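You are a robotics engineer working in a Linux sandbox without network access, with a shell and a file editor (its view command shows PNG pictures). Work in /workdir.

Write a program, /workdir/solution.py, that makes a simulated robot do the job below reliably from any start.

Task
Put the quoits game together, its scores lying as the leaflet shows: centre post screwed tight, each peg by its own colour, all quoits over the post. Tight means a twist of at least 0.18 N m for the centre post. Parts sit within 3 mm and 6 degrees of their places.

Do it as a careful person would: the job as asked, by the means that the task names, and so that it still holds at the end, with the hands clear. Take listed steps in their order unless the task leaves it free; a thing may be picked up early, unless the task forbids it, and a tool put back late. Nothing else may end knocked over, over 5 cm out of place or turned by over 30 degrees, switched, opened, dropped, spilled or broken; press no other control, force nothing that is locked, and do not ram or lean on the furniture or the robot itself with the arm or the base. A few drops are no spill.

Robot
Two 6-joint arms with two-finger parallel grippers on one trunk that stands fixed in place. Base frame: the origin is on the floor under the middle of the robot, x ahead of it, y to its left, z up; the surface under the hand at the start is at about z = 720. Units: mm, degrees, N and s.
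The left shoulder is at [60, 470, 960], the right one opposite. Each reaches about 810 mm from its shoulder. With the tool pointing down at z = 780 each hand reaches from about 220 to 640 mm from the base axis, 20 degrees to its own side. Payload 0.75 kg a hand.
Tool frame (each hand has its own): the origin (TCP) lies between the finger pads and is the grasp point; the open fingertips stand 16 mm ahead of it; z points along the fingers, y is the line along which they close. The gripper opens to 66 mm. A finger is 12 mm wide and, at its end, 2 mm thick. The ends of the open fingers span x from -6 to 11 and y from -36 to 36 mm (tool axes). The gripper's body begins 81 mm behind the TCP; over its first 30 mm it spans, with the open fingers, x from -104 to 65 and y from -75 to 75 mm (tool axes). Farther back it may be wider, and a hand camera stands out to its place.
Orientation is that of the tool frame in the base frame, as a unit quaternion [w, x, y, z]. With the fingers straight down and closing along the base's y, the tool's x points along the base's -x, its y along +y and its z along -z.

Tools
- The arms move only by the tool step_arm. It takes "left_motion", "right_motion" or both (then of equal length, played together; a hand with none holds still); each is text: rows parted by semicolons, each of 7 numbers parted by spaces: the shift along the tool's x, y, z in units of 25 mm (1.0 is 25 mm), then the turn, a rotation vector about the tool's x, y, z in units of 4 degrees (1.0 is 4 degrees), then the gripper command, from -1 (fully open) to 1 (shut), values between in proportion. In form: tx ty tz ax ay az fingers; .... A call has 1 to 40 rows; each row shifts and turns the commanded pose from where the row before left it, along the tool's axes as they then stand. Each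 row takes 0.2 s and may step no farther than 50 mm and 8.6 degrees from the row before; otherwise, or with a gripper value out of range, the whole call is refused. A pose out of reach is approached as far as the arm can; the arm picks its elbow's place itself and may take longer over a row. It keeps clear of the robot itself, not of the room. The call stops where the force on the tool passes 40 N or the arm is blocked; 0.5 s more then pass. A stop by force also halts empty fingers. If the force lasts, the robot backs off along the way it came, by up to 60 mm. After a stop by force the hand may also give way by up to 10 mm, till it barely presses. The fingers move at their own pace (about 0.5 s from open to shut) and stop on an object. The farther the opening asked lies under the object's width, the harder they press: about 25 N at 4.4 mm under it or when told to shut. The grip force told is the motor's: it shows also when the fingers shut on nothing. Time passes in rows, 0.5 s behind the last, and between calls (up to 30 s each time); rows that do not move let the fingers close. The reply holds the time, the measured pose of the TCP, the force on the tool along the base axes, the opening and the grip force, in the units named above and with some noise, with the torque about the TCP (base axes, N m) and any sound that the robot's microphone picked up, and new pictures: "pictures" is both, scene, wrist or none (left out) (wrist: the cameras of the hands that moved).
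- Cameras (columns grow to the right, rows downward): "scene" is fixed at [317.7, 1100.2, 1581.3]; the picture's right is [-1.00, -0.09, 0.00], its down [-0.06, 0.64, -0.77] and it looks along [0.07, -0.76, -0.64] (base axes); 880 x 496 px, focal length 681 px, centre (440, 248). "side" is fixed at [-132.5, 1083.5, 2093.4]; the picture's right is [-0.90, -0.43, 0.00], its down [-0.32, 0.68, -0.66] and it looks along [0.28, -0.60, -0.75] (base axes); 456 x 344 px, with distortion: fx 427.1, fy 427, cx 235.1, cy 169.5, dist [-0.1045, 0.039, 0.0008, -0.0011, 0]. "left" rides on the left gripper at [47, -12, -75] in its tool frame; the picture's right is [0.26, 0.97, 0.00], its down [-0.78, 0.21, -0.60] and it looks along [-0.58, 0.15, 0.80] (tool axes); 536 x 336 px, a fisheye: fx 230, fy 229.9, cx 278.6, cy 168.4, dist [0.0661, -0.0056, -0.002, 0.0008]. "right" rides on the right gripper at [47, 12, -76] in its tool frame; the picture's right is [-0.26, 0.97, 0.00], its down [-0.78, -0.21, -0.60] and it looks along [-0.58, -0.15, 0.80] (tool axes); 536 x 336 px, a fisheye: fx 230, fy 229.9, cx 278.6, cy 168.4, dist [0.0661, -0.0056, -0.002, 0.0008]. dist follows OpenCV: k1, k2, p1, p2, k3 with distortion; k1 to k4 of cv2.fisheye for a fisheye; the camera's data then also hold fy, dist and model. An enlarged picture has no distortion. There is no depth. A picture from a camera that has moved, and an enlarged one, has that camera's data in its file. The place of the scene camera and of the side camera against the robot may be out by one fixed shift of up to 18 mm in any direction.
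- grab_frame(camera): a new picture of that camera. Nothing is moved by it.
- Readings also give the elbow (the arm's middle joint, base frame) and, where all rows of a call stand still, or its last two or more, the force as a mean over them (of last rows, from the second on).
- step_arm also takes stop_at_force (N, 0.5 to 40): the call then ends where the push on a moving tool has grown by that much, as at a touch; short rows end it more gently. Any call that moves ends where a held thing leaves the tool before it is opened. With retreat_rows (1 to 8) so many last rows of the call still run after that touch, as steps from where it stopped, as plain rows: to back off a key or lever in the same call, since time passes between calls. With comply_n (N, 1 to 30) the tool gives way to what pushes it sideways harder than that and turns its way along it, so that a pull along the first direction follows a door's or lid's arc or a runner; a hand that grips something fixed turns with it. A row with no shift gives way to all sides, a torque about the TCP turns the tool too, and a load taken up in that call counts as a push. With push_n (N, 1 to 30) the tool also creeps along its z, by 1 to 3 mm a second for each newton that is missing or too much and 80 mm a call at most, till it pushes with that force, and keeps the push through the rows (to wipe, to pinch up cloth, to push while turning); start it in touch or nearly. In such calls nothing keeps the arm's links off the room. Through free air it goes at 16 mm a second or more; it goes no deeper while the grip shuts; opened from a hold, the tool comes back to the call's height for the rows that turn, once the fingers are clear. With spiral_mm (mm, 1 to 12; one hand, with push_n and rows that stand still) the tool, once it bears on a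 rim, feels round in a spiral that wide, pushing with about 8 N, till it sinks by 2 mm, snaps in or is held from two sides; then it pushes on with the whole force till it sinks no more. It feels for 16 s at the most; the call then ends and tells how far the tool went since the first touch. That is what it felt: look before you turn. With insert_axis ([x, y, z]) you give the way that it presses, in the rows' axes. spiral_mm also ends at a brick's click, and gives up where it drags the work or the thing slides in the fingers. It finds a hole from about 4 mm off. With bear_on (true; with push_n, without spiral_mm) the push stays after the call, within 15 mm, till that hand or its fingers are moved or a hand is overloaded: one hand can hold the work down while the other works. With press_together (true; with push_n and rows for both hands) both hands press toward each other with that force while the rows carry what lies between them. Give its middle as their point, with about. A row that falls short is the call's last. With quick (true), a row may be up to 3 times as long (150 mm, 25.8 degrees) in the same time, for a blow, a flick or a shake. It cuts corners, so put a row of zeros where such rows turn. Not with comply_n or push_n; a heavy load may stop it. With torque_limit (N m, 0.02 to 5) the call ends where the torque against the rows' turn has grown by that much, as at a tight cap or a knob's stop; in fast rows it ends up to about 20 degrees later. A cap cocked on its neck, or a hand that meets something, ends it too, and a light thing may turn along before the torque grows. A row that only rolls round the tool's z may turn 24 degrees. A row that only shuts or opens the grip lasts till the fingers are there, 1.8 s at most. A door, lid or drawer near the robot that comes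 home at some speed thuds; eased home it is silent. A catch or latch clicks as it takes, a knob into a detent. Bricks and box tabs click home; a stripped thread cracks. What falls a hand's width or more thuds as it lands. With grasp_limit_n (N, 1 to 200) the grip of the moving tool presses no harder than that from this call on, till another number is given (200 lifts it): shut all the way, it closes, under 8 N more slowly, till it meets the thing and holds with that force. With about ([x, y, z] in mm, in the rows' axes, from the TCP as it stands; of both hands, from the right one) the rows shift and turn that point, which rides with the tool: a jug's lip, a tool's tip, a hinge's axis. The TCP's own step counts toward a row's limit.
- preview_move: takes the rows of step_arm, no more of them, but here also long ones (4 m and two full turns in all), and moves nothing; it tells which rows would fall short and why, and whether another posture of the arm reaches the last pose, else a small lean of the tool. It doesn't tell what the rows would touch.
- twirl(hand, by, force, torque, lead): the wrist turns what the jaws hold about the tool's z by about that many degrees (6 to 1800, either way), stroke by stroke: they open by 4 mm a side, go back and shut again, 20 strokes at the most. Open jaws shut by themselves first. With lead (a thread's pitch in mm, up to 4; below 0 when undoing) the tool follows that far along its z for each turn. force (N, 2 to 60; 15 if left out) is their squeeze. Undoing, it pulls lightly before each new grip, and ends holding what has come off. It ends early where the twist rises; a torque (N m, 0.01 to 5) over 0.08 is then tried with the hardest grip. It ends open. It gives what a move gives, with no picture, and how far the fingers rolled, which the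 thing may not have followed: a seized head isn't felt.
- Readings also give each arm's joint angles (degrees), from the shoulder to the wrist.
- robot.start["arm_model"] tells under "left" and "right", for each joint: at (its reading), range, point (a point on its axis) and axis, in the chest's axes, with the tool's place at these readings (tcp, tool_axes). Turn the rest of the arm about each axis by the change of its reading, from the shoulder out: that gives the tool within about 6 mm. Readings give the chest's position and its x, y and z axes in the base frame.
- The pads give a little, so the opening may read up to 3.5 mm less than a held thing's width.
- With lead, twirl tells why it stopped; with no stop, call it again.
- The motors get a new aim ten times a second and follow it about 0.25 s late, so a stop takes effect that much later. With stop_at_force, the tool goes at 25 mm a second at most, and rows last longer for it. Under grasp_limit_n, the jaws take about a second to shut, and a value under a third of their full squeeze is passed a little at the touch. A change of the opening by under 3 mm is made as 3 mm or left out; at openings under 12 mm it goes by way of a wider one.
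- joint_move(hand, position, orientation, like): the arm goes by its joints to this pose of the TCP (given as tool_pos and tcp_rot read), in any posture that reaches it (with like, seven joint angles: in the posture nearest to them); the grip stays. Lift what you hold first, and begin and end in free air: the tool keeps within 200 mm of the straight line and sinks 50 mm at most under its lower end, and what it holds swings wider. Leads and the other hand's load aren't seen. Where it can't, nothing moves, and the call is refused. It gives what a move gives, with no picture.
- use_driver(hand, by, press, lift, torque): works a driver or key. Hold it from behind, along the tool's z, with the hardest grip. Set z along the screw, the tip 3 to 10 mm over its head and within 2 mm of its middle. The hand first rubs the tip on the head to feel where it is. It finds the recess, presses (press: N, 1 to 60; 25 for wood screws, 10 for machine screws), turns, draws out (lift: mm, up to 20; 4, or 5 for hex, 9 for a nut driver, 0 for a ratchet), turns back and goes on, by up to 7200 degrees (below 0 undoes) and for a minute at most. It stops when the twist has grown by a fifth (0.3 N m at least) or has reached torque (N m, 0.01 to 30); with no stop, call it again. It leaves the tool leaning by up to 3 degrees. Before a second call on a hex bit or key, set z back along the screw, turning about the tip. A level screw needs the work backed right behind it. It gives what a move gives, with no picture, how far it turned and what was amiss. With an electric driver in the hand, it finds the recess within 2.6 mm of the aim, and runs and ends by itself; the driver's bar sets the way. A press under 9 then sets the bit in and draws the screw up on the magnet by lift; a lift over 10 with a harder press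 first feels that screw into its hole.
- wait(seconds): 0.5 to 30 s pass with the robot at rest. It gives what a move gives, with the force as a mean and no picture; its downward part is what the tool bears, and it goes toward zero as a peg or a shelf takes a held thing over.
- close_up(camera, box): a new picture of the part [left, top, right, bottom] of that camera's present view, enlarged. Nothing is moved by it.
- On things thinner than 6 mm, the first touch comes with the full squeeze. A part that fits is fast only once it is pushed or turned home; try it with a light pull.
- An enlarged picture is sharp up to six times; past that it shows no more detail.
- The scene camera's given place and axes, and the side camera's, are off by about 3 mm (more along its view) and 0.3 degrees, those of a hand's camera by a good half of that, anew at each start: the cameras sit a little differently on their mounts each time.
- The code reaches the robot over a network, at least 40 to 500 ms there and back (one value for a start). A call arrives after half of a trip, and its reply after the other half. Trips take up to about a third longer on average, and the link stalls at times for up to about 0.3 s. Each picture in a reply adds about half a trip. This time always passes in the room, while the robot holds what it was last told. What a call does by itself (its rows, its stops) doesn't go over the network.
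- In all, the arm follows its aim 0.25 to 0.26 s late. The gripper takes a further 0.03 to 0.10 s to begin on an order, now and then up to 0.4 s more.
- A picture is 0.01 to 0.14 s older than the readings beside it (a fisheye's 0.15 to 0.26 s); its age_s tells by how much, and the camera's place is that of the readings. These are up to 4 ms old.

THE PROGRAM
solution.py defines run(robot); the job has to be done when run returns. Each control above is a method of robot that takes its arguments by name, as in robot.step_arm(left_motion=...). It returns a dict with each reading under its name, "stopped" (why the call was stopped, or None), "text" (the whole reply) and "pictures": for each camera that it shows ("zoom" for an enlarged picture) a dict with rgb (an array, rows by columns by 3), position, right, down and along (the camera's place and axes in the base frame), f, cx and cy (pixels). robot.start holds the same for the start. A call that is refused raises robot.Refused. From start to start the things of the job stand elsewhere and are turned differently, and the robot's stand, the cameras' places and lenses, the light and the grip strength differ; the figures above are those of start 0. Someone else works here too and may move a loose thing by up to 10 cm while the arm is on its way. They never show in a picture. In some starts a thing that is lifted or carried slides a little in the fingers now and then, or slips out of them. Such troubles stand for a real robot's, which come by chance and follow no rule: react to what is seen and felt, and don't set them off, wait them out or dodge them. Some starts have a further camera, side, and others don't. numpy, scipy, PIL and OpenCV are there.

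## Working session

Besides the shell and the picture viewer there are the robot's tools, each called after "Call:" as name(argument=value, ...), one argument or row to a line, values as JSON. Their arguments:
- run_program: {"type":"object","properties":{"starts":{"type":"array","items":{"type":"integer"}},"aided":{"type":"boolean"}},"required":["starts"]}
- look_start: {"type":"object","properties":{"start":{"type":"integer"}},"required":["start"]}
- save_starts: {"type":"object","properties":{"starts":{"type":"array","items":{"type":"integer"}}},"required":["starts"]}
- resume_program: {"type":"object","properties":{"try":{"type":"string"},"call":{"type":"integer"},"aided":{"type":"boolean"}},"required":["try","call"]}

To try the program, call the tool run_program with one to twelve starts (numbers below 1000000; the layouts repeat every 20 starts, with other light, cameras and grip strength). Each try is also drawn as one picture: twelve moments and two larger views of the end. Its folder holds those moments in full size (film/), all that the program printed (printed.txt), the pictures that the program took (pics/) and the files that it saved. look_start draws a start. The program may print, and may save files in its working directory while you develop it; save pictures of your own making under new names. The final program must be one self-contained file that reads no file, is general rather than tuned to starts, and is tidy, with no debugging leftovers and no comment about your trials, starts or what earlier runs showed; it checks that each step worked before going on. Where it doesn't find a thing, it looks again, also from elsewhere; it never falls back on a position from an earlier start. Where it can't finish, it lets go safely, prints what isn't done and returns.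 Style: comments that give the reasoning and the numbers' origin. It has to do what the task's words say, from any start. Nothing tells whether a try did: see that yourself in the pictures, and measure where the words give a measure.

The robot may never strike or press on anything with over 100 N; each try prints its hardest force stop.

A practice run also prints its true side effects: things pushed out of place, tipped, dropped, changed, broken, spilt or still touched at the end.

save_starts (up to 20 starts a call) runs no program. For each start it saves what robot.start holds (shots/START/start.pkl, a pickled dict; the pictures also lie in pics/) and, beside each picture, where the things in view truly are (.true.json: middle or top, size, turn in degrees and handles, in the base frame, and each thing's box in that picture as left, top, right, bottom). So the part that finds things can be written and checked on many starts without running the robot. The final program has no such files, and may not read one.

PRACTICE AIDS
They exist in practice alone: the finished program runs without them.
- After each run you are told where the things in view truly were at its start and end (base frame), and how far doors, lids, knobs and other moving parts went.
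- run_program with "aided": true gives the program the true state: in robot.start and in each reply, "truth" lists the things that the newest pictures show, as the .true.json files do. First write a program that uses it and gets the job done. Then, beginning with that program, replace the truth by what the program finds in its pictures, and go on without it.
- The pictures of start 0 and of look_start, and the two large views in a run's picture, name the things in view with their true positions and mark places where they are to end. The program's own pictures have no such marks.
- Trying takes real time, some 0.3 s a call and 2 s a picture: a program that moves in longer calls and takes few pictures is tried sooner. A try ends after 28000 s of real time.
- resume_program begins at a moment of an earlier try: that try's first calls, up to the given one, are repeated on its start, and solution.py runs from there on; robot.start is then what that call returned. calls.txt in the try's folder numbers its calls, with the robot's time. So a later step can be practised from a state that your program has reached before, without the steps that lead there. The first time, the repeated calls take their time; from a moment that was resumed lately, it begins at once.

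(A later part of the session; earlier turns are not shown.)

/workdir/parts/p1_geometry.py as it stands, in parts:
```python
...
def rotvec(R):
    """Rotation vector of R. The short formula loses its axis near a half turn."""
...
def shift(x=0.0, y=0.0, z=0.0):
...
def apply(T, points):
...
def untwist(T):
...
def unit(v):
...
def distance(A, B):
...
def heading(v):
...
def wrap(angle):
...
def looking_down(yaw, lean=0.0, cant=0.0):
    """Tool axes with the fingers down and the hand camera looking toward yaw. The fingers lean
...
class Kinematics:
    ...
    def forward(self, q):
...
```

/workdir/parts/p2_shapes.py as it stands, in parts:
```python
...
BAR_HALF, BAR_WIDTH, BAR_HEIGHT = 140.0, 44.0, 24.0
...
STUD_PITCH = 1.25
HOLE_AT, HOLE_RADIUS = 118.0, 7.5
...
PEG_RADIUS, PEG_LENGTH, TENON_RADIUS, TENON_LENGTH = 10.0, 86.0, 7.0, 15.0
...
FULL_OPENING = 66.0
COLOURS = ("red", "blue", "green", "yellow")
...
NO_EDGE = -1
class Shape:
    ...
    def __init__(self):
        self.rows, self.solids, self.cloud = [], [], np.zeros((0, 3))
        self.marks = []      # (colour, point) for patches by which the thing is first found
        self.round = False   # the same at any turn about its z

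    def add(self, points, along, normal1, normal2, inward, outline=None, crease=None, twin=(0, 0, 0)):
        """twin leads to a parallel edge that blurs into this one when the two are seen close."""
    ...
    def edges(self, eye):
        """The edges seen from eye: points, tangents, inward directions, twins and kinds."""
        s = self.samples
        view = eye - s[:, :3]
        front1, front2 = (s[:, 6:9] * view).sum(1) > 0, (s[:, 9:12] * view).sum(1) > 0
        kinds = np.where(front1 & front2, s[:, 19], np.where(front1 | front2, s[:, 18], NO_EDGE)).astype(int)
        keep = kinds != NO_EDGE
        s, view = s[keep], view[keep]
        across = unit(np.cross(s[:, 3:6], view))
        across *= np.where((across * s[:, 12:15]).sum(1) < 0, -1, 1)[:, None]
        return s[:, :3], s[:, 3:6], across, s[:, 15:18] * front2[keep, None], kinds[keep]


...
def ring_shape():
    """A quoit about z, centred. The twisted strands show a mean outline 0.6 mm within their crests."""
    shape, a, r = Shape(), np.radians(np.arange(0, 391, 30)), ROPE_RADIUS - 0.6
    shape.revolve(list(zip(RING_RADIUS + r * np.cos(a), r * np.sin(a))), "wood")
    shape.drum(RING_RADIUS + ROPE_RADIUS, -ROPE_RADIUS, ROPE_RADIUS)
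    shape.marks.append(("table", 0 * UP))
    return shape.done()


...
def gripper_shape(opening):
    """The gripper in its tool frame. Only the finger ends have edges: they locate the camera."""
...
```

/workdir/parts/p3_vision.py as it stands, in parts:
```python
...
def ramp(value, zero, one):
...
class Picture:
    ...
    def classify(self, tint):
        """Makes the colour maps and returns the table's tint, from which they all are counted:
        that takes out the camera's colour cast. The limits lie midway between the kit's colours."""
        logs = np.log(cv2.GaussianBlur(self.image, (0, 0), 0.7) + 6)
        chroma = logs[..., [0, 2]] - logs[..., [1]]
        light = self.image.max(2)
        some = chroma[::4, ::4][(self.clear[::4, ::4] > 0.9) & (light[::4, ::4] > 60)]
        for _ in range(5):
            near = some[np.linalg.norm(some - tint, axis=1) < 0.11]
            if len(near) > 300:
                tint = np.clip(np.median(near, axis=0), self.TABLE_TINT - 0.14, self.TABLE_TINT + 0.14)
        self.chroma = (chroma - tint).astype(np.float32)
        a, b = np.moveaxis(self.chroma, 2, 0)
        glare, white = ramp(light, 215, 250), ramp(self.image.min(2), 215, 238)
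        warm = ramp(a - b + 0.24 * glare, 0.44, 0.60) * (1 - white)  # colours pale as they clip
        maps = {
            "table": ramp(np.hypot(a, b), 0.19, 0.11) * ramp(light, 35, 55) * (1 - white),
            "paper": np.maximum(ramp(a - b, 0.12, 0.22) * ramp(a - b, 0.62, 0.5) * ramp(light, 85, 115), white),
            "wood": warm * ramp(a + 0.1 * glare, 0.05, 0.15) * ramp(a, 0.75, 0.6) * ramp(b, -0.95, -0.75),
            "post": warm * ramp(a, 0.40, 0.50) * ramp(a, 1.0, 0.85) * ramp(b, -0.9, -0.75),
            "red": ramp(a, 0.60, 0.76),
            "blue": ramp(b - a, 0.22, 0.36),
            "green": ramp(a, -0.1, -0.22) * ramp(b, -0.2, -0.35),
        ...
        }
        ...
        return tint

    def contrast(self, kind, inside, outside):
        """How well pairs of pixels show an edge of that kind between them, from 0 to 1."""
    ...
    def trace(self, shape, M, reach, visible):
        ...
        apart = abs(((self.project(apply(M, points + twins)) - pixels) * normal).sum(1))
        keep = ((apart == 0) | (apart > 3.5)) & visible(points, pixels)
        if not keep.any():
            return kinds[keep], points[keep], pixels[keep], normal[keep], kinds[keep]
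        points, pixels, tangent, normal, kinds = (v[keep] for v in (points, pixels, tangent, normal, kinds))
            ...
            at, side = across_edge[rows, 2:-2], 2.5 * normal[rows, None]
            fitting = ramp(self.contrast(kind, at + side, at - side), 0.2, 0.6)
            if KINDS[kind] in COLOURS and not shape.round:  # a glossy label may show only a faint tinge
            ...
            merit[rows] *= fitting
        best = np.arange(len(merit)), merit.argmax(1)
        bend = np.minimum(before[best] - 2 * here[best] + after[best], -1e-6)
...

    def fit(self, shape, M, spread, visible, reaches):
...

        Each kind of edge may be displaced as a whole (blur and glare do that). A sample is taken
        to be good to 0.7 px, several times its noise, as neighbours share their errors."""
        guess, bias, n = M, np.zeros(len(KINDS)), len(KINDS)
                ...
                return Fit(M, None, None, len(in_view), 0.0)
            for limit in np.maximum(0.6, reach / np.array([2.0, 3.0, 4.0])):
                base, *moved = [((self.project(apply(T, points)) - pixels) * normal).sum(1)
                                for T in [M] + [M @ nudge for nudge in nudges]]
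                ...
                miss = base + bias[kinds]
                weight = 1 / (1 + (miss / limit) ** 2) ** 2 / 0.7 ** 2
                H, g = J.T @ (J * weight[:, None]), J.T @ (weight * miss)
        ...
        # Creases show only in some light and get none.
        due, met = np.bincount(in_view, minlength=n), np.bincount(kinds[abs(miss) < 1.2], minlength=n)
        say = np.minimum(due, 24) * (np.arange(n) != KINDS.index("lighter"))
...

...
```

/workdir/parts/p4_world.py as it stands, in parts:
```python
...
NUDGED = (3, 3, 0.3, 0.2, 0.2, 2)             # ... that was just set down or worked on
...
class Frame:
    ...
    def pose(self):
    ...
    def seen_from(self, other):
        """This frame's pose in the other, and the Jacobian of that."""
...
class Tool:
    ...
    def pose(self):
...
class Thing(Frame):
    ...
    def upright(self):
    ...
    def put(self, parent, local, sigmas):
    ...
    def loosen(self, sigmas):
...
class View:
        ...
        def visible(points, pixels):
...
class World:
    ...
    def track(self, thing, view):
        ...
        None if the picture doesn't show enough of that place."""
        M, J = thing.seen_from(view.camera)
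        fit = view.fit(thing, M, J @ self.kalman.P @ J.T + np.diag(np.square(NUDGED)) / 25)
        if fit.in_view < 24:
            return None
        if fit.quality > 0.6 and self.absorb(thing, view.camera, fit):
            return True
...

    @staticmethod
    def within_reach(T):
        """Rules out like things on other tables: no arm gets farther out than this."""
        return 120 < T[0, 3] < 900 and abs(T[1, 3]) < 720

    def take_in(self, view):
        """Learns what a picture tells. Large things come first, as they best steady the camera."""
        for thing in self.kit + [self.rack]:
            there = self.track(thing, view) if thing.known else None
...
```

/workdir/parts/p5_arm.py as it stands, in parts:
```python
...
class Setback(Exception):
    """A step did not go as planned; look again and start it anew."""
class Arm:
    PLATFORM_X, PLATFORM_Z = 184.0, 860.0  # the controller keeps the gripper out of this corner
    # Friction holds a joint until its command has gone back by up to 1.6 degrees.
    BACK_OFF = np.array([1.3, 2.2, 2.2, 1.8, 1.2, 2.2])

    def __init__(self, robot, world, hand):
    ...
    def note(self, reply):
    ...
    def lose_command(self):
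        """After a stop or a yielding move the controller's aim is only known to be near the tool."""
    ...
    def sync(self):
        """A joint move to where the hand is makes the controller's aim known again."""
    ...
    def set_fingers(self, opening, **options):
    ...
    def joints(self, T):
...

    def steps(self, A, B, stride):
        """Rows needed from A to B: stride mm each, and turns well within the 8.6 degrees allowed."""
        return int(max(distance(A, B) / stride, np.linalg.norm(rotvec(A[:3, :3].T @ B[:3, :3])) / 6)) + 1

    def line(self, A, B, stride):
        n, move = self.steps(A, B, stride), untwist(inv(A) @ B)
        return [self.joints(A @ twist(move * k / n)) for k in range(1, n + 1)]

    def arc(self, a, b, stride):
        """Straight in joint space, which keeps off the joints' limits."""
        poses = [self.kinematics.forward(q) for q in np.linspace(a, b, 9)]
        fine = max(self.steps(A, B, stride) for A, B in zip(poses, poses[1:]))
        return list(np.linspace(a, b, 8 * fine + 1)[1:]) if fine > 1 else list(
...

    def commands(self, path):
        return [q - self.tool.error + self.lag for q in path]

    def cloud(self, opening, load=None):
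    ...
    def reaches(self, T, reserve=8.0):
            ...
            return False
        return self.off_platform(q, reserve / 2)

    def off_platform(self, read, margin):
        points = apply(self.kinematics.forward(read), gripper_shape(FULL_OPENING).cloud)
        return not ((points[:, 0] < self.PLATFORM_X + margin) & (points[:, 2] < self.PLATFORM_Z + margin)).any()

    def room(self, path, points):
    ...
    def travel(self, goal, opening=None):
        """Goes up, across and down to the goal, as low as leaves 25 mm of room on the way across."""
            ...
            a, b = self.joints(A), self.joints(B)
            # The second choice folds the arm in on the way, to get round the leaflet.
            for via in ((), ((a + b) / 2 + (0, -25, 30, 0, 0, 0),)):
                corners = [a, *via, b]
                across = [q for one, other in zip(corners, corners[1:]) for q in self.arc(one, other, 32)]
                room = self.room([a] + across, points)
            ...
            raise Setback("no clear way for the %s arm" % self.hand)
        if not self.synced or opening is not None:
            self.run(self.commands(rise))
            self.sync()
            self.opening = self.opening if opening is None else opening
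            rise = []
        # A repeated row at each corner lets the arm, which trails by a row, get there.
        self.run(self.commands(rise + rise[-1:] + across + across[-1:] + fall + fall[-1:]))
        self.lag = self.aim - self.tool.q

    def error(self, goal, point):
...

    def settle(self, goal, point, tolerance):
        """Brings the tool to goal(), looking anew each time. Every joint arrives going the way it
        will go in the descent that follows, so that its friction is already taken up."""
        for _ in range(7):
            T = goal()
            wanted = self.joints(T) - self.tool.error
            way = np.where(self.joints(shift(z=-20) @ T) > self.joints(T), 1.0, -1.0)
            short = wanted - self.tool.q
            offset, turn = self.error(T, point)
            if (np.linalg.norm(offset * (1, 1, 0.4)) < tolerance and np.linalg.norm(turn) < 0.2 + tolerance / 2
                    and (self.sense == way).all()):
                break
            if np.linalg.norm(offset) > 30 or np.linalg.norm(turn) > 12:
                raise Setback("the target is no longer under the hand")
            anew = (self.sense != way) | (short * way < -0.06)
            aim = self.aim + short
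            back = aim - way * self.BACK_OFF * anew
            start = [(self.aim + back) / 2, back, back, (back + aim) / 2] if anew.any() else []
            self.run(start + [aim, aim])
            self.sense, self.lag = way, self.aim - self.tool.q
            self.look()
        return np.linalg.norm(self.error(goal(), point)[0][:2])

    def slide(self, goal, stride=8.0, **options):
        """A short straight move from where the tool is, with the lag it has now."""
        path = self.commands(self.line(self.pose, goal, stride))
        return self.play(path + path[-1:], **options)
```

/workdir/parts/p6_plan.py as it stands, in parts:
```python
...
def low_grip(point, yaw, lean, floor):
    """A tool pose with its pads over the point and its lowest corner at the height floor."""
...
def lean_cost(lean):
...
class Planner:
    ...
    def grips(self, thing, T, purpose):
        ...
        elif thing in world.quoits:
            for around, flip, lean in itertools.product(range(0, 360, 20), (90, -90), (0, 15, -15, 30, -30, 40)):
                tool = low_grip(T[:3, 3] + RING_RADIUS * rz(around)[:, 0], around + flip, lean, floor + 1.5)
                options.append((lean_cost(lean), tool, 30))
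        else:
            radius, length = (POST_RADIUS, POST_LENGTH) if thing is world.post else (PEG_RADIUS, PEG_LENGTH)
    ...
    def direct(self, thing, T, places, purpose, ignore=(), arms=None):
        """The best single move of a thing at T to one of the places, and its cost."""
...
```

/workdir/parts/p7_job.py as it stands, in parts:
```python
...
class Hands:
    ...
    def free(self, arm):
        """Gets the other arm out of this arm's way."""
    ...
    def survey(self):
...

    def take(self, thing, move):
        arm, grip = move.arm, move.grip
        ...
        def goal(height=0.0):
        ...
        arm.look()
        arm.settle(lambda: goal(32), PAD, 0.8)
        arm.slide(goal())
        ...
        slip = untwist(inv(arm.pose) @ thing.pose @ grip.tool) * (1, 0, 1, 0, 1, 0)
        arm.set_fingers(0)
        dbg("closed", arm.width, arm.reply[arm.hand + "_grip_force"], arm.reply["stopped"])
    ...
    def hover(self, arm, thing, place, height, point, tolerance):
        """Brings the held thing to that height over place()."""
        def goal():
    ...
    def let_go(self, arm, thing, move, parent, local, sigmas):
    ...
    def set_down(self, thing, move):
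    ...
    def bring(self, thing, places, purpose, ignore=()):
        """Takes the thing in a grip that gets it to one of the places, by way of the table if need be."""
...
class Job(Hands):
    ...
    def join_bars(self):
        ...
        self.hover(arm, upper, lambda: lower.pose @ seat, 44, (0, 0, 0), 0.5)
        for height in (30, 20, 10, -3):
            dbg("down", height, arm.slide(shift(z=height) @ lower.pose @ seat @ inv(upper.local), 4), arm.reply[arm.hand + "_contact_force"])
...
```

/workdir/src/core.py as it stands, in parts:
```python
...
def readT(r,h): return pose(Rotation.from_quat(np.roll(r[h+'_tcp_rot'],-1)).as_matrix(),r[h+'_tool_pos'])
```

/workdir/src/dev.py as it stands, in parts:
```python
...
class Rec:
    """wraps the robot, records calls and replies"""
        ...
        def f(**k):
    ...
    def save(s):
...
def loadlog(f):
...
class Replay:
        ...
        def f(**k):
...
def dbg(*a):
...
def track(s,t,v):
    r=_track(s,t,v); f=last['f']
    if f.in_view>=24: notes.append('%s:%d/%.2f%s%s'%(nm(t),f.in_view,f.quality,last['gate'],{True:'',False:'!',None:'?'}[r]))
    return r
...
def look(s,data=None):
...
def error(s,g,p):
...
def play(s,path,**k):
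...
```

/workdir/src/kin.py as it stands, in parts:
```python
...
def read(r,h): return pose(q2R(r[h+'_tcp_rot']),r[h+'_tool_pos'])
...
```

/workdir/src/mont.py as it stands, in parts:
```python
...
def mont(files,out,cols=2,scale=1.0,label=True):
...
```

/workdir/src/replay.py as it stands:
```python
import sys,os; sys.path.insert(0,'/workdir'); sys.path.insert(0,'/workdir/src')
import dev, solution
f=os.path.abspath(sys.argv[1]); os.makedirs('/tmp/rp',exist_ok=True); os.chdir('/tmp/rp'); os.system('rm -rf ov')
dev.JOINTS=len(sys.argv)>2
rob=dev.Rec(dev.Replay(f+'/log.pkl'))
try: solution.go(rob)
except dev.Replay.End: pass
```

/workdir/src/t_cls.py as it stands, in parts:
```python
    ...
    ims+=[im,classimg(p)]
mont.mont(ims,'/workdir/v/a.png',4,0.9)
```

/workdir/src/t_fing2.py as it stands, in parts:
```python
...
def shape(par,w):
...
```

```bash
cd /workdir && python - <<'E'
s=open('parts/p5_arm.py').read()
a=s.index("    def settle("); b=s.index("    def slide(")
s=s[:a]+'''    def settle(self, goal, point, tolerance):
        """Brings the tool to goal(), looking anew each time. Every joint arrives going the way it
        will go in the descent that follows, so that its friction is already taken up. The joints
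        stick and slip by about 0.1 degree, so the approach is repeated, with the mean lag so far,
        till one lands well."""
        lags = []
        for attempt in range(9):
            T = goal()
            offset, turn = self.error(T, point)
            allowed = tolerance * (1 + attempt / 8)
            if lags and np.linalg.norm(offset * (1, 1, 0.3)) < allowed and np.linalg.norm(turn) < 0.3 + allowed / 2:
                break
            if np.linalg.norm(offset) > 30 or np.linalg.norm(turn) > 12:
                raise Setback("the target is no longer under the hand")
            way = np.where(self.joints(shift(z=-20) @ T) > self.joints(T), 1.0, -1.0)
            lag = np.mean(lags, axis=0) if lags else self.lag + (way - self.sense) * self.FRICTION
            aim, back = self.commands([self.joints(T)], lag)[0], way * (2 * self.FRICTION + 0.9)
            self.run(self.arc(self.aim, aim - back, 20) + [aim - back * (k / 6) ** 2 for k in range(6, -1, -1)] + [aim])
            lags.append(aim - self.tool.q)
            self.sense, self.lag = way, np.mean(lags, axis=0)
            self.look()
        return np.linalg.norm(offset[:2])

'''+s[b:]
s=s.replace("""    # Friction holds a joint until its command has gone back by up to 1.6 degrees.
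    BACK_OFF = np.array([1.3, 2.2, 2.2, 1.8, 1.2, 2.2])
""","""    FRICTION = np.array([0.35, 0.7, 0.35, 0.2, 0.1, 0.25])  # degrees by which each joint trails
""")
s=s.replace("""    def commands(self, path):
        return [q - self.tool.error + self.lag for q in path]
""","""    def commands(self, path, lag=None):
        return [q - self.tool.error + (self.lag if lag is None else lag) for q in path]
""")
s=s.replace('''    def steps(self, A, B, stride):
        """Rows needed from A to B: stride mm each, and turns well within the 8.6 degrees allowed."""
        return int(max(distance(A, B) / stride, np.linalg.norm(rotvec(A[:3, :3].T @ B[:3, :3])) / 6)) + 1

    def line(self, A, B, stride):
        n, move = self.steps(A, B, stride), untwist(inv(A) @ B)
''','''    @staticmethod
    def rows(A, B, stride):
        """Rows needed from A to B: stride mm each, and turns well within the 8.6 degrees allowed."""
        return max(distance(A, B) / stride, np.linalg.norm(rotvec(A[:3, :3].T @ B[:3, :3])) / 7)

    def line(self, A, B, stride):
        n, move = int(self.rows(A, B, stride)) + 1, untwist(inv(A) @ B)
''')
a=s.index("        fine = max(self.steps"); b=s.index("    def commands(")
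s=s[:a]+'''        n = int(8 * max(self.rows(A, B, stride) for A, B in zip(poses, poses[1:]))) + 1
        return list(np.linspace(a, b, n + 1)[1:])

'''+s[b:]
s=s.replace("""        if not self.synced or opening is not None:
            self.run(self.commands(rise))
            self.sync()
            self.opening = self.opening if opening is None else opening
            rise = []
""","""        opening = self.opening if opening is None else opening
        if not self.synced or opening != self.opening:
            self.run(self.commands(rise))
            self.sync()
            self.opening, rise = opening, []
""")
s=s.replace("""        return self.play(path + path[-1:], **options)
""","""        before, stopped = self.tool.q, self.play(path + path[-1:], **options)
        sense = np.where(abs(self.tool.q - before) > 0.15, np.sign(self.tool.q - before), self.sense)
        self.lag, self.sense = self.lag + (sense - self.sense) * self.FRICTION, sense
        return stopped
""")
open('parts/p5_arm.py','w').write(s)

s=open('parts/p2_shapes.py').read()
s=s.replace("""        kinds = np.where(front1 & front2, s[:, 19], np.where(front1 | front2, s[:, 18], NO_EDGE)).astype(int)
""","""        steep = (s[:, 6:9] * unit(view)).sum(1) > 0.3  # seen flatter, marks run into each other
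        kinds = np.select([front1 != front2, front2 & steep], [s[:, 18], s[:, 19]], NO_EDGE).astype(int)
""")
s=s.replace("""        self.round = False   # the same at any turn about its z
""","""        self.round = False   # the same at any turn about its z
        self.roughness = 0.3  # mm by which its real outline may stray from the model's
""")
s=s.replace("""    shape.marks.append(("table", 0 * UP))
""","""    shape.marks.append(("table", 0 * UP))
    shape.roughness = 1.0
""")
open('parts/p2_shapes.py','w').write(s)
s=open('parts/p3_vision.py').read()
s=s.replace("""            for limit in np.maximum(0.6, reach / np.array([2.0, 3.0, 4.0])):
""","""            rough = shape.roughness * self.focal[0] / np.linalg.norm(apply(M, points), axis=1)
            for limit in reach / np.array([2.0, 3.0, 4.0]):
""")
s=s.replace("weight = 1 / (1 + (miss / limit) ** 2) ** 2 / 0.7 ** 2","weight = 1 / (1 + miss ** 2 / (limit ** 2 + rough ** 2)) ** 2 / (0.5 ** 2 + rough ** 2)")
s=s.replace("kinds[abs(miss) < 1.2]","kinds[abs(miss) < 0.9 + rough]")
s=s.replace("to be good to 0.7 px, several times","to be good to 0.5 px, several times")
open('parts/p3_vision.py','w').write(s)
s=open('parts/p4_world.py').read()
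s=s.replace("""        M, J = thing.seen_from(view.camera)
        fit = view.fit(thing, M, J @""","""        M, J = thing.seen_from(view.camera)
        sight = apply(thing.pose, thing.shape.middle) - view.camera.pose[:3, 3]
        if np.linalg.norm(sight) > 150 and unit(sight)[2] > -0.45:  # far off and seen edge-on
            return None
        fit = view.fit(thing, M, J @""")
open('parts/p4_world.py','w').write(s)
s=open('src/dev.py').read()
s=s.replace("    r=_track(s,t,v); f=last['f']\n    if f.in_view>=24:","    last['f']=None; r=_track(s,t,v); f=last['f']\n    if f and f.in_view>=24:")
open('src/dev.py','w').write(s)

s=open('parts/p7_job.py').read()
s=s.replace("arm.settle(lambda: goal(32), PAD, 0.8)","arm.settle(lambda: goal(32), PAD, 1.3)")
s=s.replace('''    def take(self''','''    def look_at(self, point, away=200.0, turn=0.0, arms=None):
        """Points a hand camera at a point from that far away; turn asks for another side."""
        options = []
        for arm, yaw, lean in itertools.product(arms or self.arms, range(0, 360, 30), (0, 15, -15, 30, 45)):
            R = looking_down(yaw, lean)
            T = pose(R, point - away * R[:, 2])
            strain = self.planner.strain(arm, T, FULL_OPENING, [arm.held], 0)
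            if strain is not None:
                side = wrap(yaw - turn - heading(point - arm.kinematics.shoulder))
                options.append((strain + lean_cost(lean) / 3 + (side / 45) ** 2 + arm.parked, arm, T))
        if not options:
            raise Setback("no camera gets to see there")
        _, arm, T = min(options, key=lambda option: option[0])
        self.free(arm)
        arm.travel(T, None if arm.held else FULL_OPENING)
        return arm.look()

    def seek(self, thing):
        """Looks for a thing that is not where it was, first there and then all over the table."""
        for turn in (0, 90, -90) if thing.known else ():
            if thing.misses:
                self.look_at(apply(thing.pose, thing.shape.middle), 270, turn)

    def take(self''')
s+='''
    def stand_post(self):
        world, planner, post = self.world, self.planner, self.world.post
        spots = []
        for variants in planner.spots(post, np.eye(4), post.pose[:3, 3]):
            if len(spots) < 72 and planner.direct(post, variants[0], self.post_seats(), "screw")[0] < 3:
                spots += variants
        move = self.bring(post, lambda: spots, "stand")
        post.stances = [post.stances[0], np.eye(4)]
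        self.set_down(post, move)

    def post_seats(self):
        return [self.world.lower.pose @ pose(rz(a), BAR_HEIGHT * UP) for a in range(0, 360, 15)]

    def screw_post(self):
        world, post, lower = self.world, self.world.post, self.world.lower
        if not post.upright():
            self.stand_post()
        move = self.bring(post, self.post_seats, "screw")
        arm, seat = move.arm, inv(lower.pose) @ move.place
        dbg("SCREW")
        self.hover(arm, post, lambda: lower.pose @ seat, 28, (0, 0, 0), 0.7)
        for height in (18, 12, 7):
            dbg("down", height, arm.slide(shift(z=height) @ lower.pose @ seat @ inv(post.local), 3), arm.reply[arm.hand + "_contact_force"])
            arm.look()
            dbg("   at", untwist(inv(lower.pose @ seat) @ post.pose))
        post.put(lower, inv(lower.pose) @ post.pose, (1, 1, 3, 1, 1, 1))
        for k in range(4):
            r = arm.note(self.robot.twirl(hand=arm.hand, by=1440, lead=STUD_PITCH))
            dbg(r["text"][:420].replace("\\n", " | "), r["stopped"])
            post.loosen((1, 1, 5, 1, 1, 1))
            lower.loosen(NUDGED)
            arm.look()
            dbg("   post", untwist(inv(seat) @ post.local), "tool", untwist(inv(lower.pose) @ arm.pose), arm.width, heading(lower.pose[:, 0]))
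            if r["stopped"]:
                break
        arm.lose_command()
        self.let_go(arm, post, move, lower, seat, (1, 1, 5, 1, 1, 1))
        dbg("seated", untwist(inv(seat) @ post.local))

    def peg_seat(self, colour):
        x, y = {"red": (-1, 0), "blue": (1, 0), "yellow": (0, -1), "green": (0, 1)}[colour]
        return shift(x * HOLE_AT, y * HOLE_AT, BAR_HEIGHT - TENON_LENGTH)

    def plant_peg(self, colour):
        peg, lower = self.world.pegs[colour], self.world.lower
        move = self.bring(peg, lambda: [lower.pose @ self.peg_seat(colour) @ pose(rz(a)) for a in range(0, 360, 15)], "fit")
        arm, seat = move.arm, inv(lower.pose) @ move.place
        dbg("PLANT")
        self.hover(arm, peg, lambda: lower.pose @ seat, 28, (0, 0, 0), 0.7)
        for height in (18, 12, 6, -4):
            dbg("down", height, arm.slide(shift(z=height) @ lower.pose @ seat @ inv(peg.local), 3), arm.reply[arm.hand + "_contact_force"])
            peg.loosen((0.5, 0.2, 1, 0.5, 1, 0))
            arm.look()
            dbg("   at", untwist(inv(lower.pose @ seat) @ peg.pose))
        self.let_go(arm, peg, move, lower, seat, (1, 1, 5, 2, 2, 1))
        dbg("seated", untwist(inv(seat) @ peg.local))

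    def attempt(self, step, *arguments):
        for _ in range(3):
            try:
                return step(*arguments)
            except Setback as why:
                dbg("SETBACK", why)
                if any(arm.held for arm in self.arms):
                    raise
                for thing in self.world.kit:
                    if thing.misses and thing.parent is self.world.table:
                        self.seek(thing)
'''
s=s.replace("""        for height in (30, 20, 10, -3):""","""        for height in (22, -3):""")
open('parts/p7_job.py','w').write(s)
E
cat > solution.py <<'E'
import sys; sys.path.insert(0,'/workdir/src')
from dev import *
def run(robot):
    rob=Rec(robot)
    try: go(rob)
    finally: rob.save()
def go(rob):
    J=Job(rob); J.survey()
    J.attempt(J.place_lower_bar)
    J.attempt(J.join_bars)
    J.attempt(J.screw_post)
    for c in COLOURS[:2]: J.attempt(J.plant_peg,c)
E
python src/replay.py runs/008_start0; tail -3 /tmp/rp/dbg.txt
```

```text
replay ends at 2 grab_frame
  look 000l FOUND-low[370. 200. 739.] FOUND-upp[513. -83. 732.] FOUND-red[511. 357. 772.] FOUND-gre[512. 307. 772.] FOUND-yel[501. 411. 772.] FOUND-cen[295. 393. 733.] FOUND-q1[ 466. -282.  727.]
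  look 000r low:162/0.95 upp:228/0.96 yel:30/0.00? q1:99/0.93 FOUND-q2[ 336. -314.  727.]
```

Call:
run_program(
  starts=[0],
  aided=true,
)

```text
start 0: the program ran to its end; ended at 321 s after 196 calls; force stops 0; side effects: none; picture: runs/010_start0/film.png
truly, at the start (base frame, mm): lower cross bar middle [369.0, 209.0, 739.0], turned 39.0 degrees; upper cross bar middle [477.0, -68.0, 732.0], turned 92.0 degrees; red quoit peg middle [531.0, 349.0, 772.0], turned -91.0 degrees; blue quoit peg middle [532.0, 453.0, 772.0], turned -91.0 degrees; green quoit peg middle [530.0, 297.0, 772.0], turned -91.0 degrees; yellow quoit peg middle [531.0, 401.0, 772.0], turned -91.0 degrees; rope quoit middle [300.0, -295.0, 727.0], turned -121.0 degrees; rope quoit middle [420.0, -275.0, 727.0], turned -90.0 degrees; rope quoit middle [560.0, -363.0, 727.0], turned 111.0 degrees; centre post middle [328.0, 406.0, 733.0], turned 123.0 degrees
truly, at the end (base frame, mm): lower cross bar middle [400.0, 202.0, 739.0], turned -16.0 degrees; upper cross bar middle [401.0, 202.0, 732.0], turned 75.0 degrees; red quoit peg middle [287.0, 234.0, 773.0], turned 147.0 degrees; blue quoit peg middle [532.0, 453.0, 772.0], turned -91.0 degrees; green quoit peg middle [530.0, 297.0, 772.0], turned -91.0 degrees; yellow quoit peg middle [531.0, 401.0, 772.0], turned -91.0 degrees; rope quoit middle [300.0, -295.0, 727.0], turned -121.0 degrees; rope quoit middle [420.0, -275.0, 727.0], turned -90.0 degrees; rope quoit middle [560.0, -363.0, 727.0], turned 111.0 degrees; centre post middle [337.0, 418.0, 771.0], turned -91.0 degrees
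```

```bash
cd /workdir && sed -n '/^JOIN/,$p' runs/010_start0/dbg.txt | cut -c1-450 | grep -v '^  look' 
```

```text
JOIN
  err [-3.49  3.93 -4.18] [ 0.69  0.69 -0.45]
  err [-1.77  1.91  6.92] [-0.44  0.29 -0.03]
  err [-0.38  0.41 -0.05] [ 0.27 -0.09 -0.15]
down 22 None [-2.3, 1.7, 0.6]
   at [ 0.67  1.23 21.01  0.41 -0.29  0.24]
down -3 None [-3.0, 1.7, 7.6]
   at [-0.1   0.59 -0.15  0.07 -0.21  0.4 ]
seated [-0.12  0.13 -0.3  -0.14  0.09  0.32]
TAKE centre post left 1.28 [ -4.58   0.    79.96   0.05 117.99  -0.03] [ 26.41  34.41 115.64 -16.32  55.84 -17.38]
  err [-1.03  0.19 -6.2 ] [ 0.37  0.7  -0.32]
  err [2.91 0.12 1.08] [ 0.09 -0.47  0.28]
  err [ 0.49 -0.57  0.24] [-0.46  0.01 -0.06]
  err [ 0.38 -0.3  -1.  ] [-0.13  0.1  -0.23]
closed 24.6 25.5 None
lift None 24.6
in hand [-0.89  0.1   0.9   0.02  0.46 -0.04]
SET DOWN centre post [330.   420.   720.15] [ 40.58  36.7  118.05 -43.04  79.67 160.8 ]
  err [-1.45 -0.84 -5.03] [ 0.07  0.64 -0.56]
  err [ 1.11 -2.2   0.59] [-0.63 -0.49 -0.2 ]
  err [-0.92  0.28 -0.56] [ 0.19  0.23 -0.19]
down None
  err [-0.85 -0.49  0.49] [-0.07  0.24 -0.26]
TAKE centre post left 0.0 [   0.     -2.5    82.   -127.26 -127.26   -0.01] [ 10.29   8.86 136.07  -0.    35.07  10.29]
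SETBACK the left arm stopped: stopped in row 10 (left hand): the arm was blocked (arm near the robot's body); the commanded pose is now the measured one
TAKE centre post left 0.0 [   0.     -2.5    82.   -127.26 -127.26   -0.01] [ 10.29   8.86 136.07  -0.    35.07  10.29]
SETBACK the centre post is not where it was
TAKE centre post left 0.0 [  -0.01   -2.52   81.99 -127.25 -127.25   -0.29] [ 10.64   9.02 135.87   0.    35.11  10.64]
SETBACK the centre post is not where it was
TAKE red peg left 0.0 [   0.7     2.45   67.99  109.31 -142.45   -0.1 ] [13.92 37.72 85.63 -0.   56.65 88.92]
  err [-5.8   1.52 -5.  ] [ 0.28  1.11 -0.34]
  err [-1.36 -0.14 -1.87] [ 0.33  0.37 -0.13]
  err [-0.32  0.03  0.07] [0.06 0.31 0.03]
  err [ 0.08 -0.27 -0.72] [-0.11 -0.25 -0.16]
closed 18.6 25.0 None
lift None 18.7
in hand [ 0.12  0.23  1.02  1.33 -0.27  0.  ]
PLANT
  err [-5.86  6.43 -4.62] [ 0.13 -0.24  0.22]
  err [-3.09  3.71  4.39] [ 0.06 -0.02  0.46]
  err [-0.86 -0.81  0.53] [-0.28 -0.26 -0.23]
  err [ 0.74 -1.37  0.58] [-0.3  -0.36 -0.08]
  err [-0.51 -0.1  -0.25] [-0.11  0.04 -0.37]
down 18 None [0.1, -0.8, 2.2]
   at [-0.98 -0.94 17.74 -0.37  0.34  0.36]
down 12 None [0.4, 0.1, 1.8]
   at [-0.87  0.45 13.02 -0.15  0.43  0.4 ]
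down 6 None [0.1, -1.1, 6.3]
   at [0.29 1.44 8.12 0.73 0.17 0.5 ]
down -4 None [0.0, -0.1, 8.5]
   at [ 0.43  0.5  -1.4  -0.5   0.38  0.41]
seated [ 1.1  -0.88  1.06 -4.73 -0.75  0.  ]
TAKE blue peg left 0.0 [   1.31    2.2    67.98   89.77 -155.48   -0.01] [ 1.4  35.19 90.25  0.   54.56 61.4 ]
SETBACK the blue peg is not where it was
TAKE blue peg left 0.0 [   1.31    2.2    67.98   89.74 -155.44    0.01] [ 1.4  35.19 90.23  0.   54.59 61.4 ]
SETBACK the blue peg is not where it was
TAKE blue peg left 0.0 [   1.31    2.21   67.98   89.73 -155.41    0.05] [ 1.4  35.17 90.25  0.   54.58 61.4 ]
SETBACK the blue peg is not where it was
```

```bash
cd /workdir && grep -B3 -e 'SETBACK' -e '^seated' runs/010_start0/dbg.txt | grep look | cut -c1-150 | head -30; grep -A2 -e 'TAKE centre' -e 'TAKE blue' runs/010_start0/dbg.txt | grep look | cut -c1-150
```

```text
  look 020l low:105/1.00 upp:175/1.00
  look 022l low:99/0.00!
  look 101l low:114/0.99 upp:86/1.00
  look 104l low:180/0.99 upp:108/1.00
  look 130l cen:51/0.84
  look 136l low:99/0.89 upp:87/0.90 red:94/1.00 blu:94/0.91 yel:94/1.00 cen:112/0.57! rac:107/1.00
  look 139l low:136/0.99 upp:230/0.93 red:92/1.00 blu:92/1.00 yel:92/1.00 cen:112/0.79 rac:104/1.00
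  look 141l low:74/0.89 upp:131/0.93 red:92/1.00 blu:92/0.96 yel:92/1.00 cen:112/0.60! rac:104/1.00
  look 177l low:47/1.00 upp:105/0.99 red:57/0.79 cen:33/0.00?
  look 180l low:129/0.96 upp:125/0.97 red:92/0.67 cen:86/0.79 rac:86/0.95
  look 183l blu:90/0.51! yel:79/0.99 cen:40/1.00 rac:55/0.89
  look 186l low:75/0.99 blu:88/0.75 gre:90/1.00 yel:90/0.92 rac:58/0.97
  look 188l blu:90/0.54! yel:37/0.97 cen:37/0.97 rac:56/0.91
  look 191l low:77/0.99 blu:88/0.78 gre:90/1.00 yel:90/0.92 rac:58/0.95
  look 193l blu:90/0.54! yel:48/0.96 cen:37/0.97 rac:58/0.90
  look 107l low:42/0.96 upp:134/0.98 gre:37/0.97 cen:113/1.00 rac:55/1.00
  look 109l upp:102/1.00 cen:116/1.00
  look 136l low:99/0.89 upp:87/0.90 red:94/1.00 blu:94/0.91 yel:94/1.00 cen:112/0.57! rac:107/1.00
  look 141l low:74/0.89 upp:131/0.93 red:92/1.00 blu:92/0.96 yel:92/1.00 cen:112/0.60! rac:104/1.00
  look 183l blu:90/0.51! yel:79/0.99 cen:40/1.00 rac:55/0.89
  look 188l blu:90/0.54! yel:37/0.97 cen:37/0.97 rac:56/0.91
  look 193l blu:90/0.54! yel:48/0.96 cen:37/0.97 rac:58/0.90
```

```bash
cd /workdir && cat > src/crop.py <<'E'
import sys,cv2; sys.path.insert(0,'/workdir/src'); import mont,glob
# crop.py dir cols scale x0 y0 x1 y1 tags...
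d,cols,sc=sys.argv[1],int(sys.argv[2]),float(sys.argv[3]); x0,y0,x1,y1=map(int,sys.argv[4:8]); ims=[]
for t in sys.argv[8:]:
    f=glob.glob('%s/ov/%03d?.jpg'%(d,int(t)))[0]; im=cv2.imread(f)[y0:y1,x0:x1].copy(); cv2.putText(im,t,(4,16),0,.5,(0,255,255),1); ims.append(im)
mont.mont(ims,'/workdir/v/a.png',cols,sc)
E
python src/crop.py runs/010_start0 3 1.2 200 0 640 330 136 141 183 186 177 180
```

```text
(no output)
```

View /workdir/v/a.png

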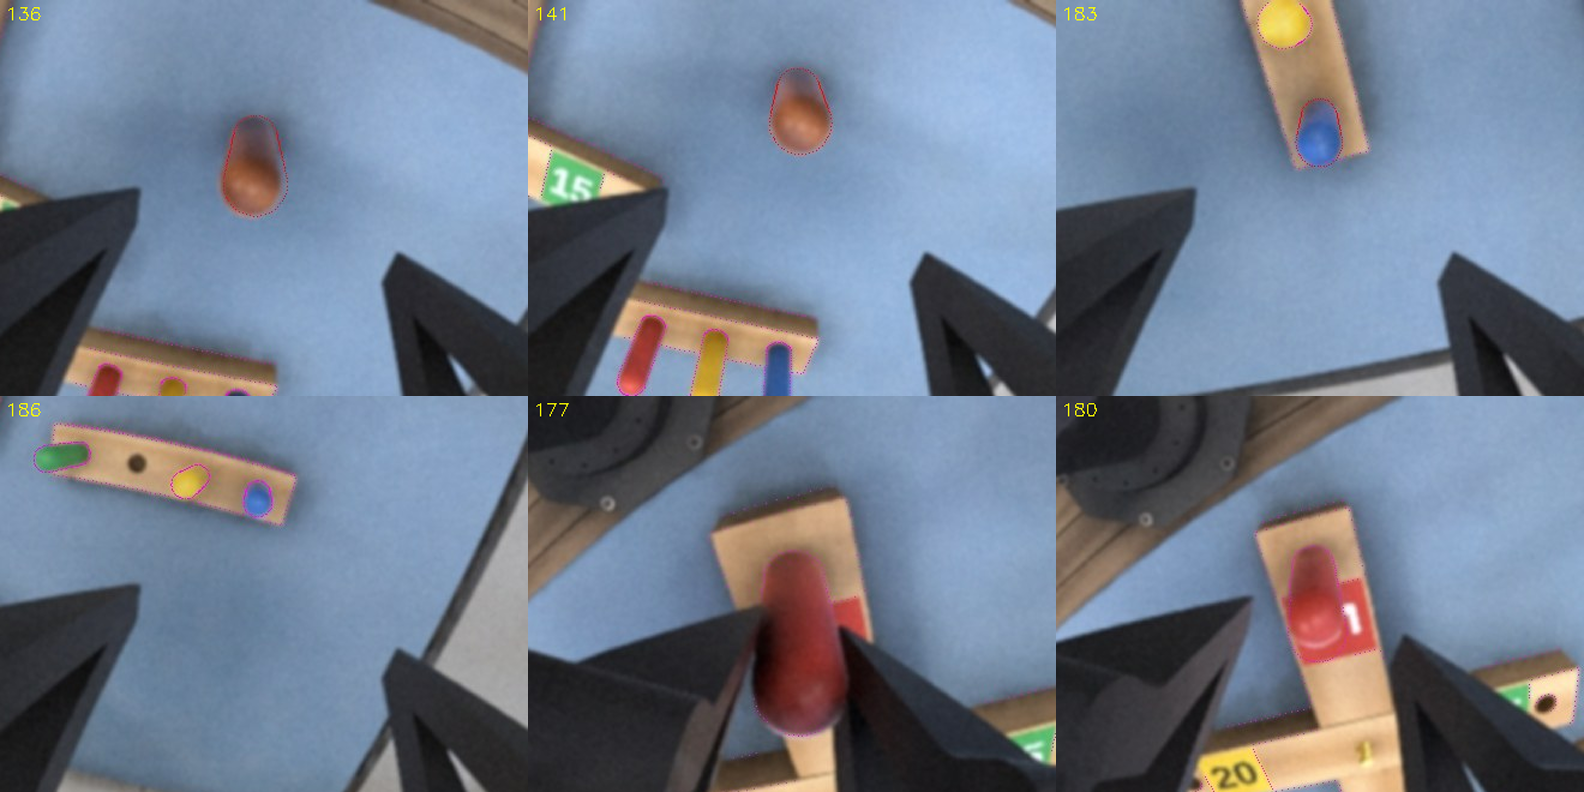

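```bash
cd /workdir && python - <<'E'
s=open('parts/p3_vision.py').read()
a=s.index("            fitting = ramp(self.contrast"); b=s.index("        best = np.arange")
s=s[:a]+'''            # Gloss can wash out a paint's colour, so there any edge will do for want of a better.
            least = 0.2 if KINDS[kind] in COLOURS + ("post",) else 0.0
            merit[rows] *= np.maximum(ramp(self.contrast(kind, at + side, at - side), 0.2, 0.6), least)
'''+s[b:]
s=s.replace("""        keep = ((apart == 0) | (apart > 3.5)) & visible(points, pixels)
        if not keep.any():
""","""        keep = np.flatnonzero(((apart == 0) | (apart > 3.5)) & visible(points, pixels))
        keep = keep[np.unique(pixels[keep] // 2, axis=0, return_index=True)[1]]  # closer ones tell nothing new
        if not len(keep):
""")
s=s.replace("""        self.chroma = (chroma - tint).astype(np.float32)
        a, b = np.moveaxis(self.chroma, 2, 0)
""","""        a, b = np.moveaxis(chroma - tint, 2, 0)
""")
open('parts/p3_vision.py','w').write(s)
import sys; sys.path.insert(0,'src')
from dev import *
L=loadlog('runs/010_start0/log.pkl')
for i,(n,k,r) in enumerate(L):
    if isinstance(r,dict) and r.get('stopped'):
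        print(i,L[i-2][2].get('left_joint angles'),r['left_joint angles'],r['left_tool_pos'],r['left_tcp_rot'],r['left_elbow'])
        T=readT(r,'left'); P=apply(T,gripper_shape(66).cloud); d=np.hypot(P[:,0]-60,P[:,1]-470); print(P[d.argmin()],d.min(),P[P[:,0].argmin()], T[:3,2])
E
ls runs/010_start0/film | head -3
```

```text
132 None [31.1, -4.4, 0.0, 145.2, -29.3, 73.2, 108.5] [222.2, 481.5, 881.0] [0.1, -0.469, 0.81, 0.339] [91.1, 451.0, 1264.2]
[152.16 462.88 940.91] 92.43613219959455 [152.16 462.88 940.91] [-0.16  0.64 -0.75]
00_0s.png
01_21s.png
02_43s.png
```

```bash
cd /workdir && python - <<'E'
s=open('parts/p5_arm.py').read()
s=s.replace("off_platform","off_body")
s=s.replace("""        return not ((points[:, 0] < self.PLATFORM_X + margin) & (points[:, 2] < self.PLATFORM_Z + margin)).any()
""","""        return not (((points[:, 0] < self.PLATFORM_X + margin) & (points[:, 2] < self.PLATFORM_Z + margin)).any()
                    or np.linalg.norm((points - self.kinematics.shoulder)[:, :2], axis=1).min() < self.COLUMN + margin)
""")
s=s.replace("""# the controller keeps the gripper out of this corner
""","""# the controller keeps the gripper out of this corner
    COLUMN = 125.0                         # and this far from the axis of the arm's own base
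""")
s=s.replace("""            # The second choice folds the arm in on the way, to get round the leaflet.
            for via in ((), ((a + b) / 2 + (0, -25, 30, 0, 0, 0),)):
                corners = [a, *via, b]
""","""            # The TCP goes straight, or else the arm folds in on the way to get round the leaflet.
            straight = [self.joints(pose(self.kinematics.forward(a + s * (b - a))[:3, :3], (A + s * (B - A))[:3, 3]))
                        for s in (1 / 3, 2 / 3)]
            for via in (straight, [], [(a + b) / 2 + (0, -25, 30, 0, 0, 0)]):
                corners = [a, *via, b]
""")
s=s.replace("""            if not self.off_body(q - self.tool.error, 0):
                return -1.0
""","""            read = q - self.tool.error
            if not (self.off_body(read, 0) and (self.kinematics.low < read).all() and (read < self.kinematics.high).all()):
                return -1.0
""")
open('parts/p5_arm.py','w').write(s)
s=open('parts/p6_plan.py').read()
s=s.replace("""            for around, flip, lean in itertools.product(range(0, 360, 20), (90, -90), (0, 15, -15, 30, -30, 40)):
                tool = low_grip(T[:3, 3] + RING_RADIUS * rz(around)[:, 0], around + flip, lean, floor + 1.5)
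                options.append((lean_cost(lean), tool, 30))
""","""            for yaw, lean in itertools.product(range(0, 360, 15), (0, 15, -15, 30, -30)):
                options.append((lean_cost(lean), low_grip(T[:3, 3], yaw, lean, floor + 1.0), 35))
""")
open('parts/p6_plan.py','w').write(s)
s=open('parts/p7_job.py').read()
s=s.replace("arm.set_fingers(0)","arm.set_fingers(52 if thing in self.world.quoits else 0)")
s=s.replace('''    def attempt(''','''    def ring_post(self, quoit):
        world, lower = self.world, self.world.lower
        level = BAR_HEIGHT + ROPE_RADIUS * (1 + 2 * sum(q.parent is lower for q in world.quoits))
        above = max(level + 2, 41)
        move = self.bring(quoit, lambda: [lower.pose @ pose(rz(a), above * UP) for a in range(0, 360, 15)], "fit",
                          [world.post, *world.quoits])
        arm, seat = move.arm, inv(lower.pose) @ move.place
        dbg("RING")
        self.hover(arm, quoit, lambda: lower.pose @ seat, 150 - above, (0, 0, 0), 1.2)
        for height in (50, 0):
            dbg("down", height, arm.slide(shift(z=height) @ lower.pose @ seat @ inv(quoit.local), 8), arm.reply[arm.hand + "_contact_force"], arm.width)
            arm.look()
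            dbg("   at", untwist(inv(lower.pose @ seat) @ quoit.pose))
        self.let_go(arm, quoit, move, lower, shift(z=level), (2, 2, 2, 2, 2, 1))
        dbg("seated", untwist(quoit.local))

    def attempt(''')
open('parts/p7_job.py','w').write(s)
E
sed -i 's/    for c in COLOURS\[:2\]: J.attempt(J.plant_peg,c)/    for c in COLOURS: J.attempt(J.plant_peg,c)\n    for q in J.world.quoits: J.attempt(J.ring_post,q)/' solution.py; python src/replay.py runs/010_start0; grep look /tmp/rp/dbg.txt | tail -3
```

```text
  look 124l cen:65/0.98
  look 126l cen:64/0.95
  look 130l cen:45/0.98
```

Call:
run_program(
  starts=[0],
  aided=true,
)

```text
start 0: the program crashed; ended at 689 s after 384 calls; force stops 0; side effects: none; picture: runs/011_start0/film.png
truly, at the start (base frame, mm): lower cross bar middle [369.0, 209.0, 739.0], turned 39.0 degrees; upper cross bar middle [477.0, -68.0, 732.0], turned 92.0 degrees; red quoit peg middle [531.0, 349.0, 772.0], turned -91.0 degrees; blue quoit peg middle [532.0, 453.0, 772.0], turned -91.0 degrees; green quoit peg middle [530.0, 297.0, 772.0], turned -91.0 degrees; yellow quoit peg middle [531.0, 401.0, 772.0], turned -91.0 degrees; rope quoit middle [300.0, -295.0, 727.0], turned -121.0 degrees; rope quoit middle [420.0, -275.0, 727.0], turned -90.0 degrees; rope quoit middle [560.0, -363.0, 727.0], turned 111.0 degrees; centre post middle [328.0, 406.0, 733.0], turned 123.0 degrees
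truly, at the end (base frame, mm): lower cross bar middle [400.0, 195.0, 739.0], turned 162.0 degrees; upper cross bar middle [400.0, 195.0, 732.0], turned -108.0 degrees; red quoit peg middle [480.0, 168.0, 754.0], turned 68.0 degrees; blue quoit peg middle [288.0, 229.0, 774.0], turned 166.0 degrees; green quoit peg middle [307.0, -3.0, 730.0], turned -145.0 degrees; yellow quoit peg middle [482.0, 283.0, 740.0], turned -133.0 degrees; rope quoit middle [336.0, -22.0, 738.0], turned -119.0 degrees; rope quoit middle [401.0, 195.0, 751.0], turned -92.0 degrees; rope quoit middle [560.0, -363.0, 727.0], turned 111.0 degrees; centre post middle [400.0, 195.0, 799.0], turned 72.0 degrees
Traceback (most recent call last):
  File "solution.py", line 5, in run
    try: go(rob)
         ~~^^^^^
  File "solution.py", line 13, in go
    for q in J.world.quoits: J.attempt(J.ring_post,q)
                             ~~~~~~~~~^^^^^^^^^^^^^^^
  File "/workdir/parts/p7_job.py", line 244, in attempt
    return step(*arguments)
  File "/workdir/parts/p7_job.py", line 229, in ring_post
    move = self.bring(quoit, lambda: [lower.pose @ pose(rz(a), above * UP) for a in range(0, 360, 15)], "fit",
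  File "/workdir/parts/p7_job.py", line 135, in bring
    self.take(thing, move)
    ~~~~~~~~~^^^^^^^^^^^^^
  File "/workdir/parts/p7_job.py", line 88, in take
    arm.look()
    ~~~~~~~~^^
  File "/workdir/src/dev.py", line 70, in look
    if SHOTS: os.makedirs('ov',exist_ok=True); cv2.imwrite('ov/%s.jpg'%tag,overlay(s.world,v),[1,88])
                                                                           ~~~~~~~^^^^^^^^^^^
  File "/workdir/src/dev.py", line 9, in overlay
    M=inv(view.camera.pose)@t.pose; pts=t.shape.edges(inv(M)[:3,3])[0]; px=p.project(apply(M,pts)); v=view.visibility(t,M)(pts,px)
                                                                                                      ~~~~~~~~~~~~~~~~~~~~^^^^^^^^
  File "/workdir/parts/p4_world.py", line 167, in visible
    shown = sample(self.picture.clear, pixels) > 0.9
            ~~~~~~^^^^^^^^^^^^^^^^^^^^^^^^^^^^
  File "/workdir/parts/p3_vision.py", line 14, in sample
    values = cv2.remap(image, grid, None, cv2.INTER_LINEAR, borderMode=cv2.BORDER_CONSTANT)
cv2.error: OpenCV(4.12.0) /io/opencv/modules/imgproc/src/imgwarp.cpp:1703: error: (-215:Assertion failed) !_map1.empty() in function 'remap'
```

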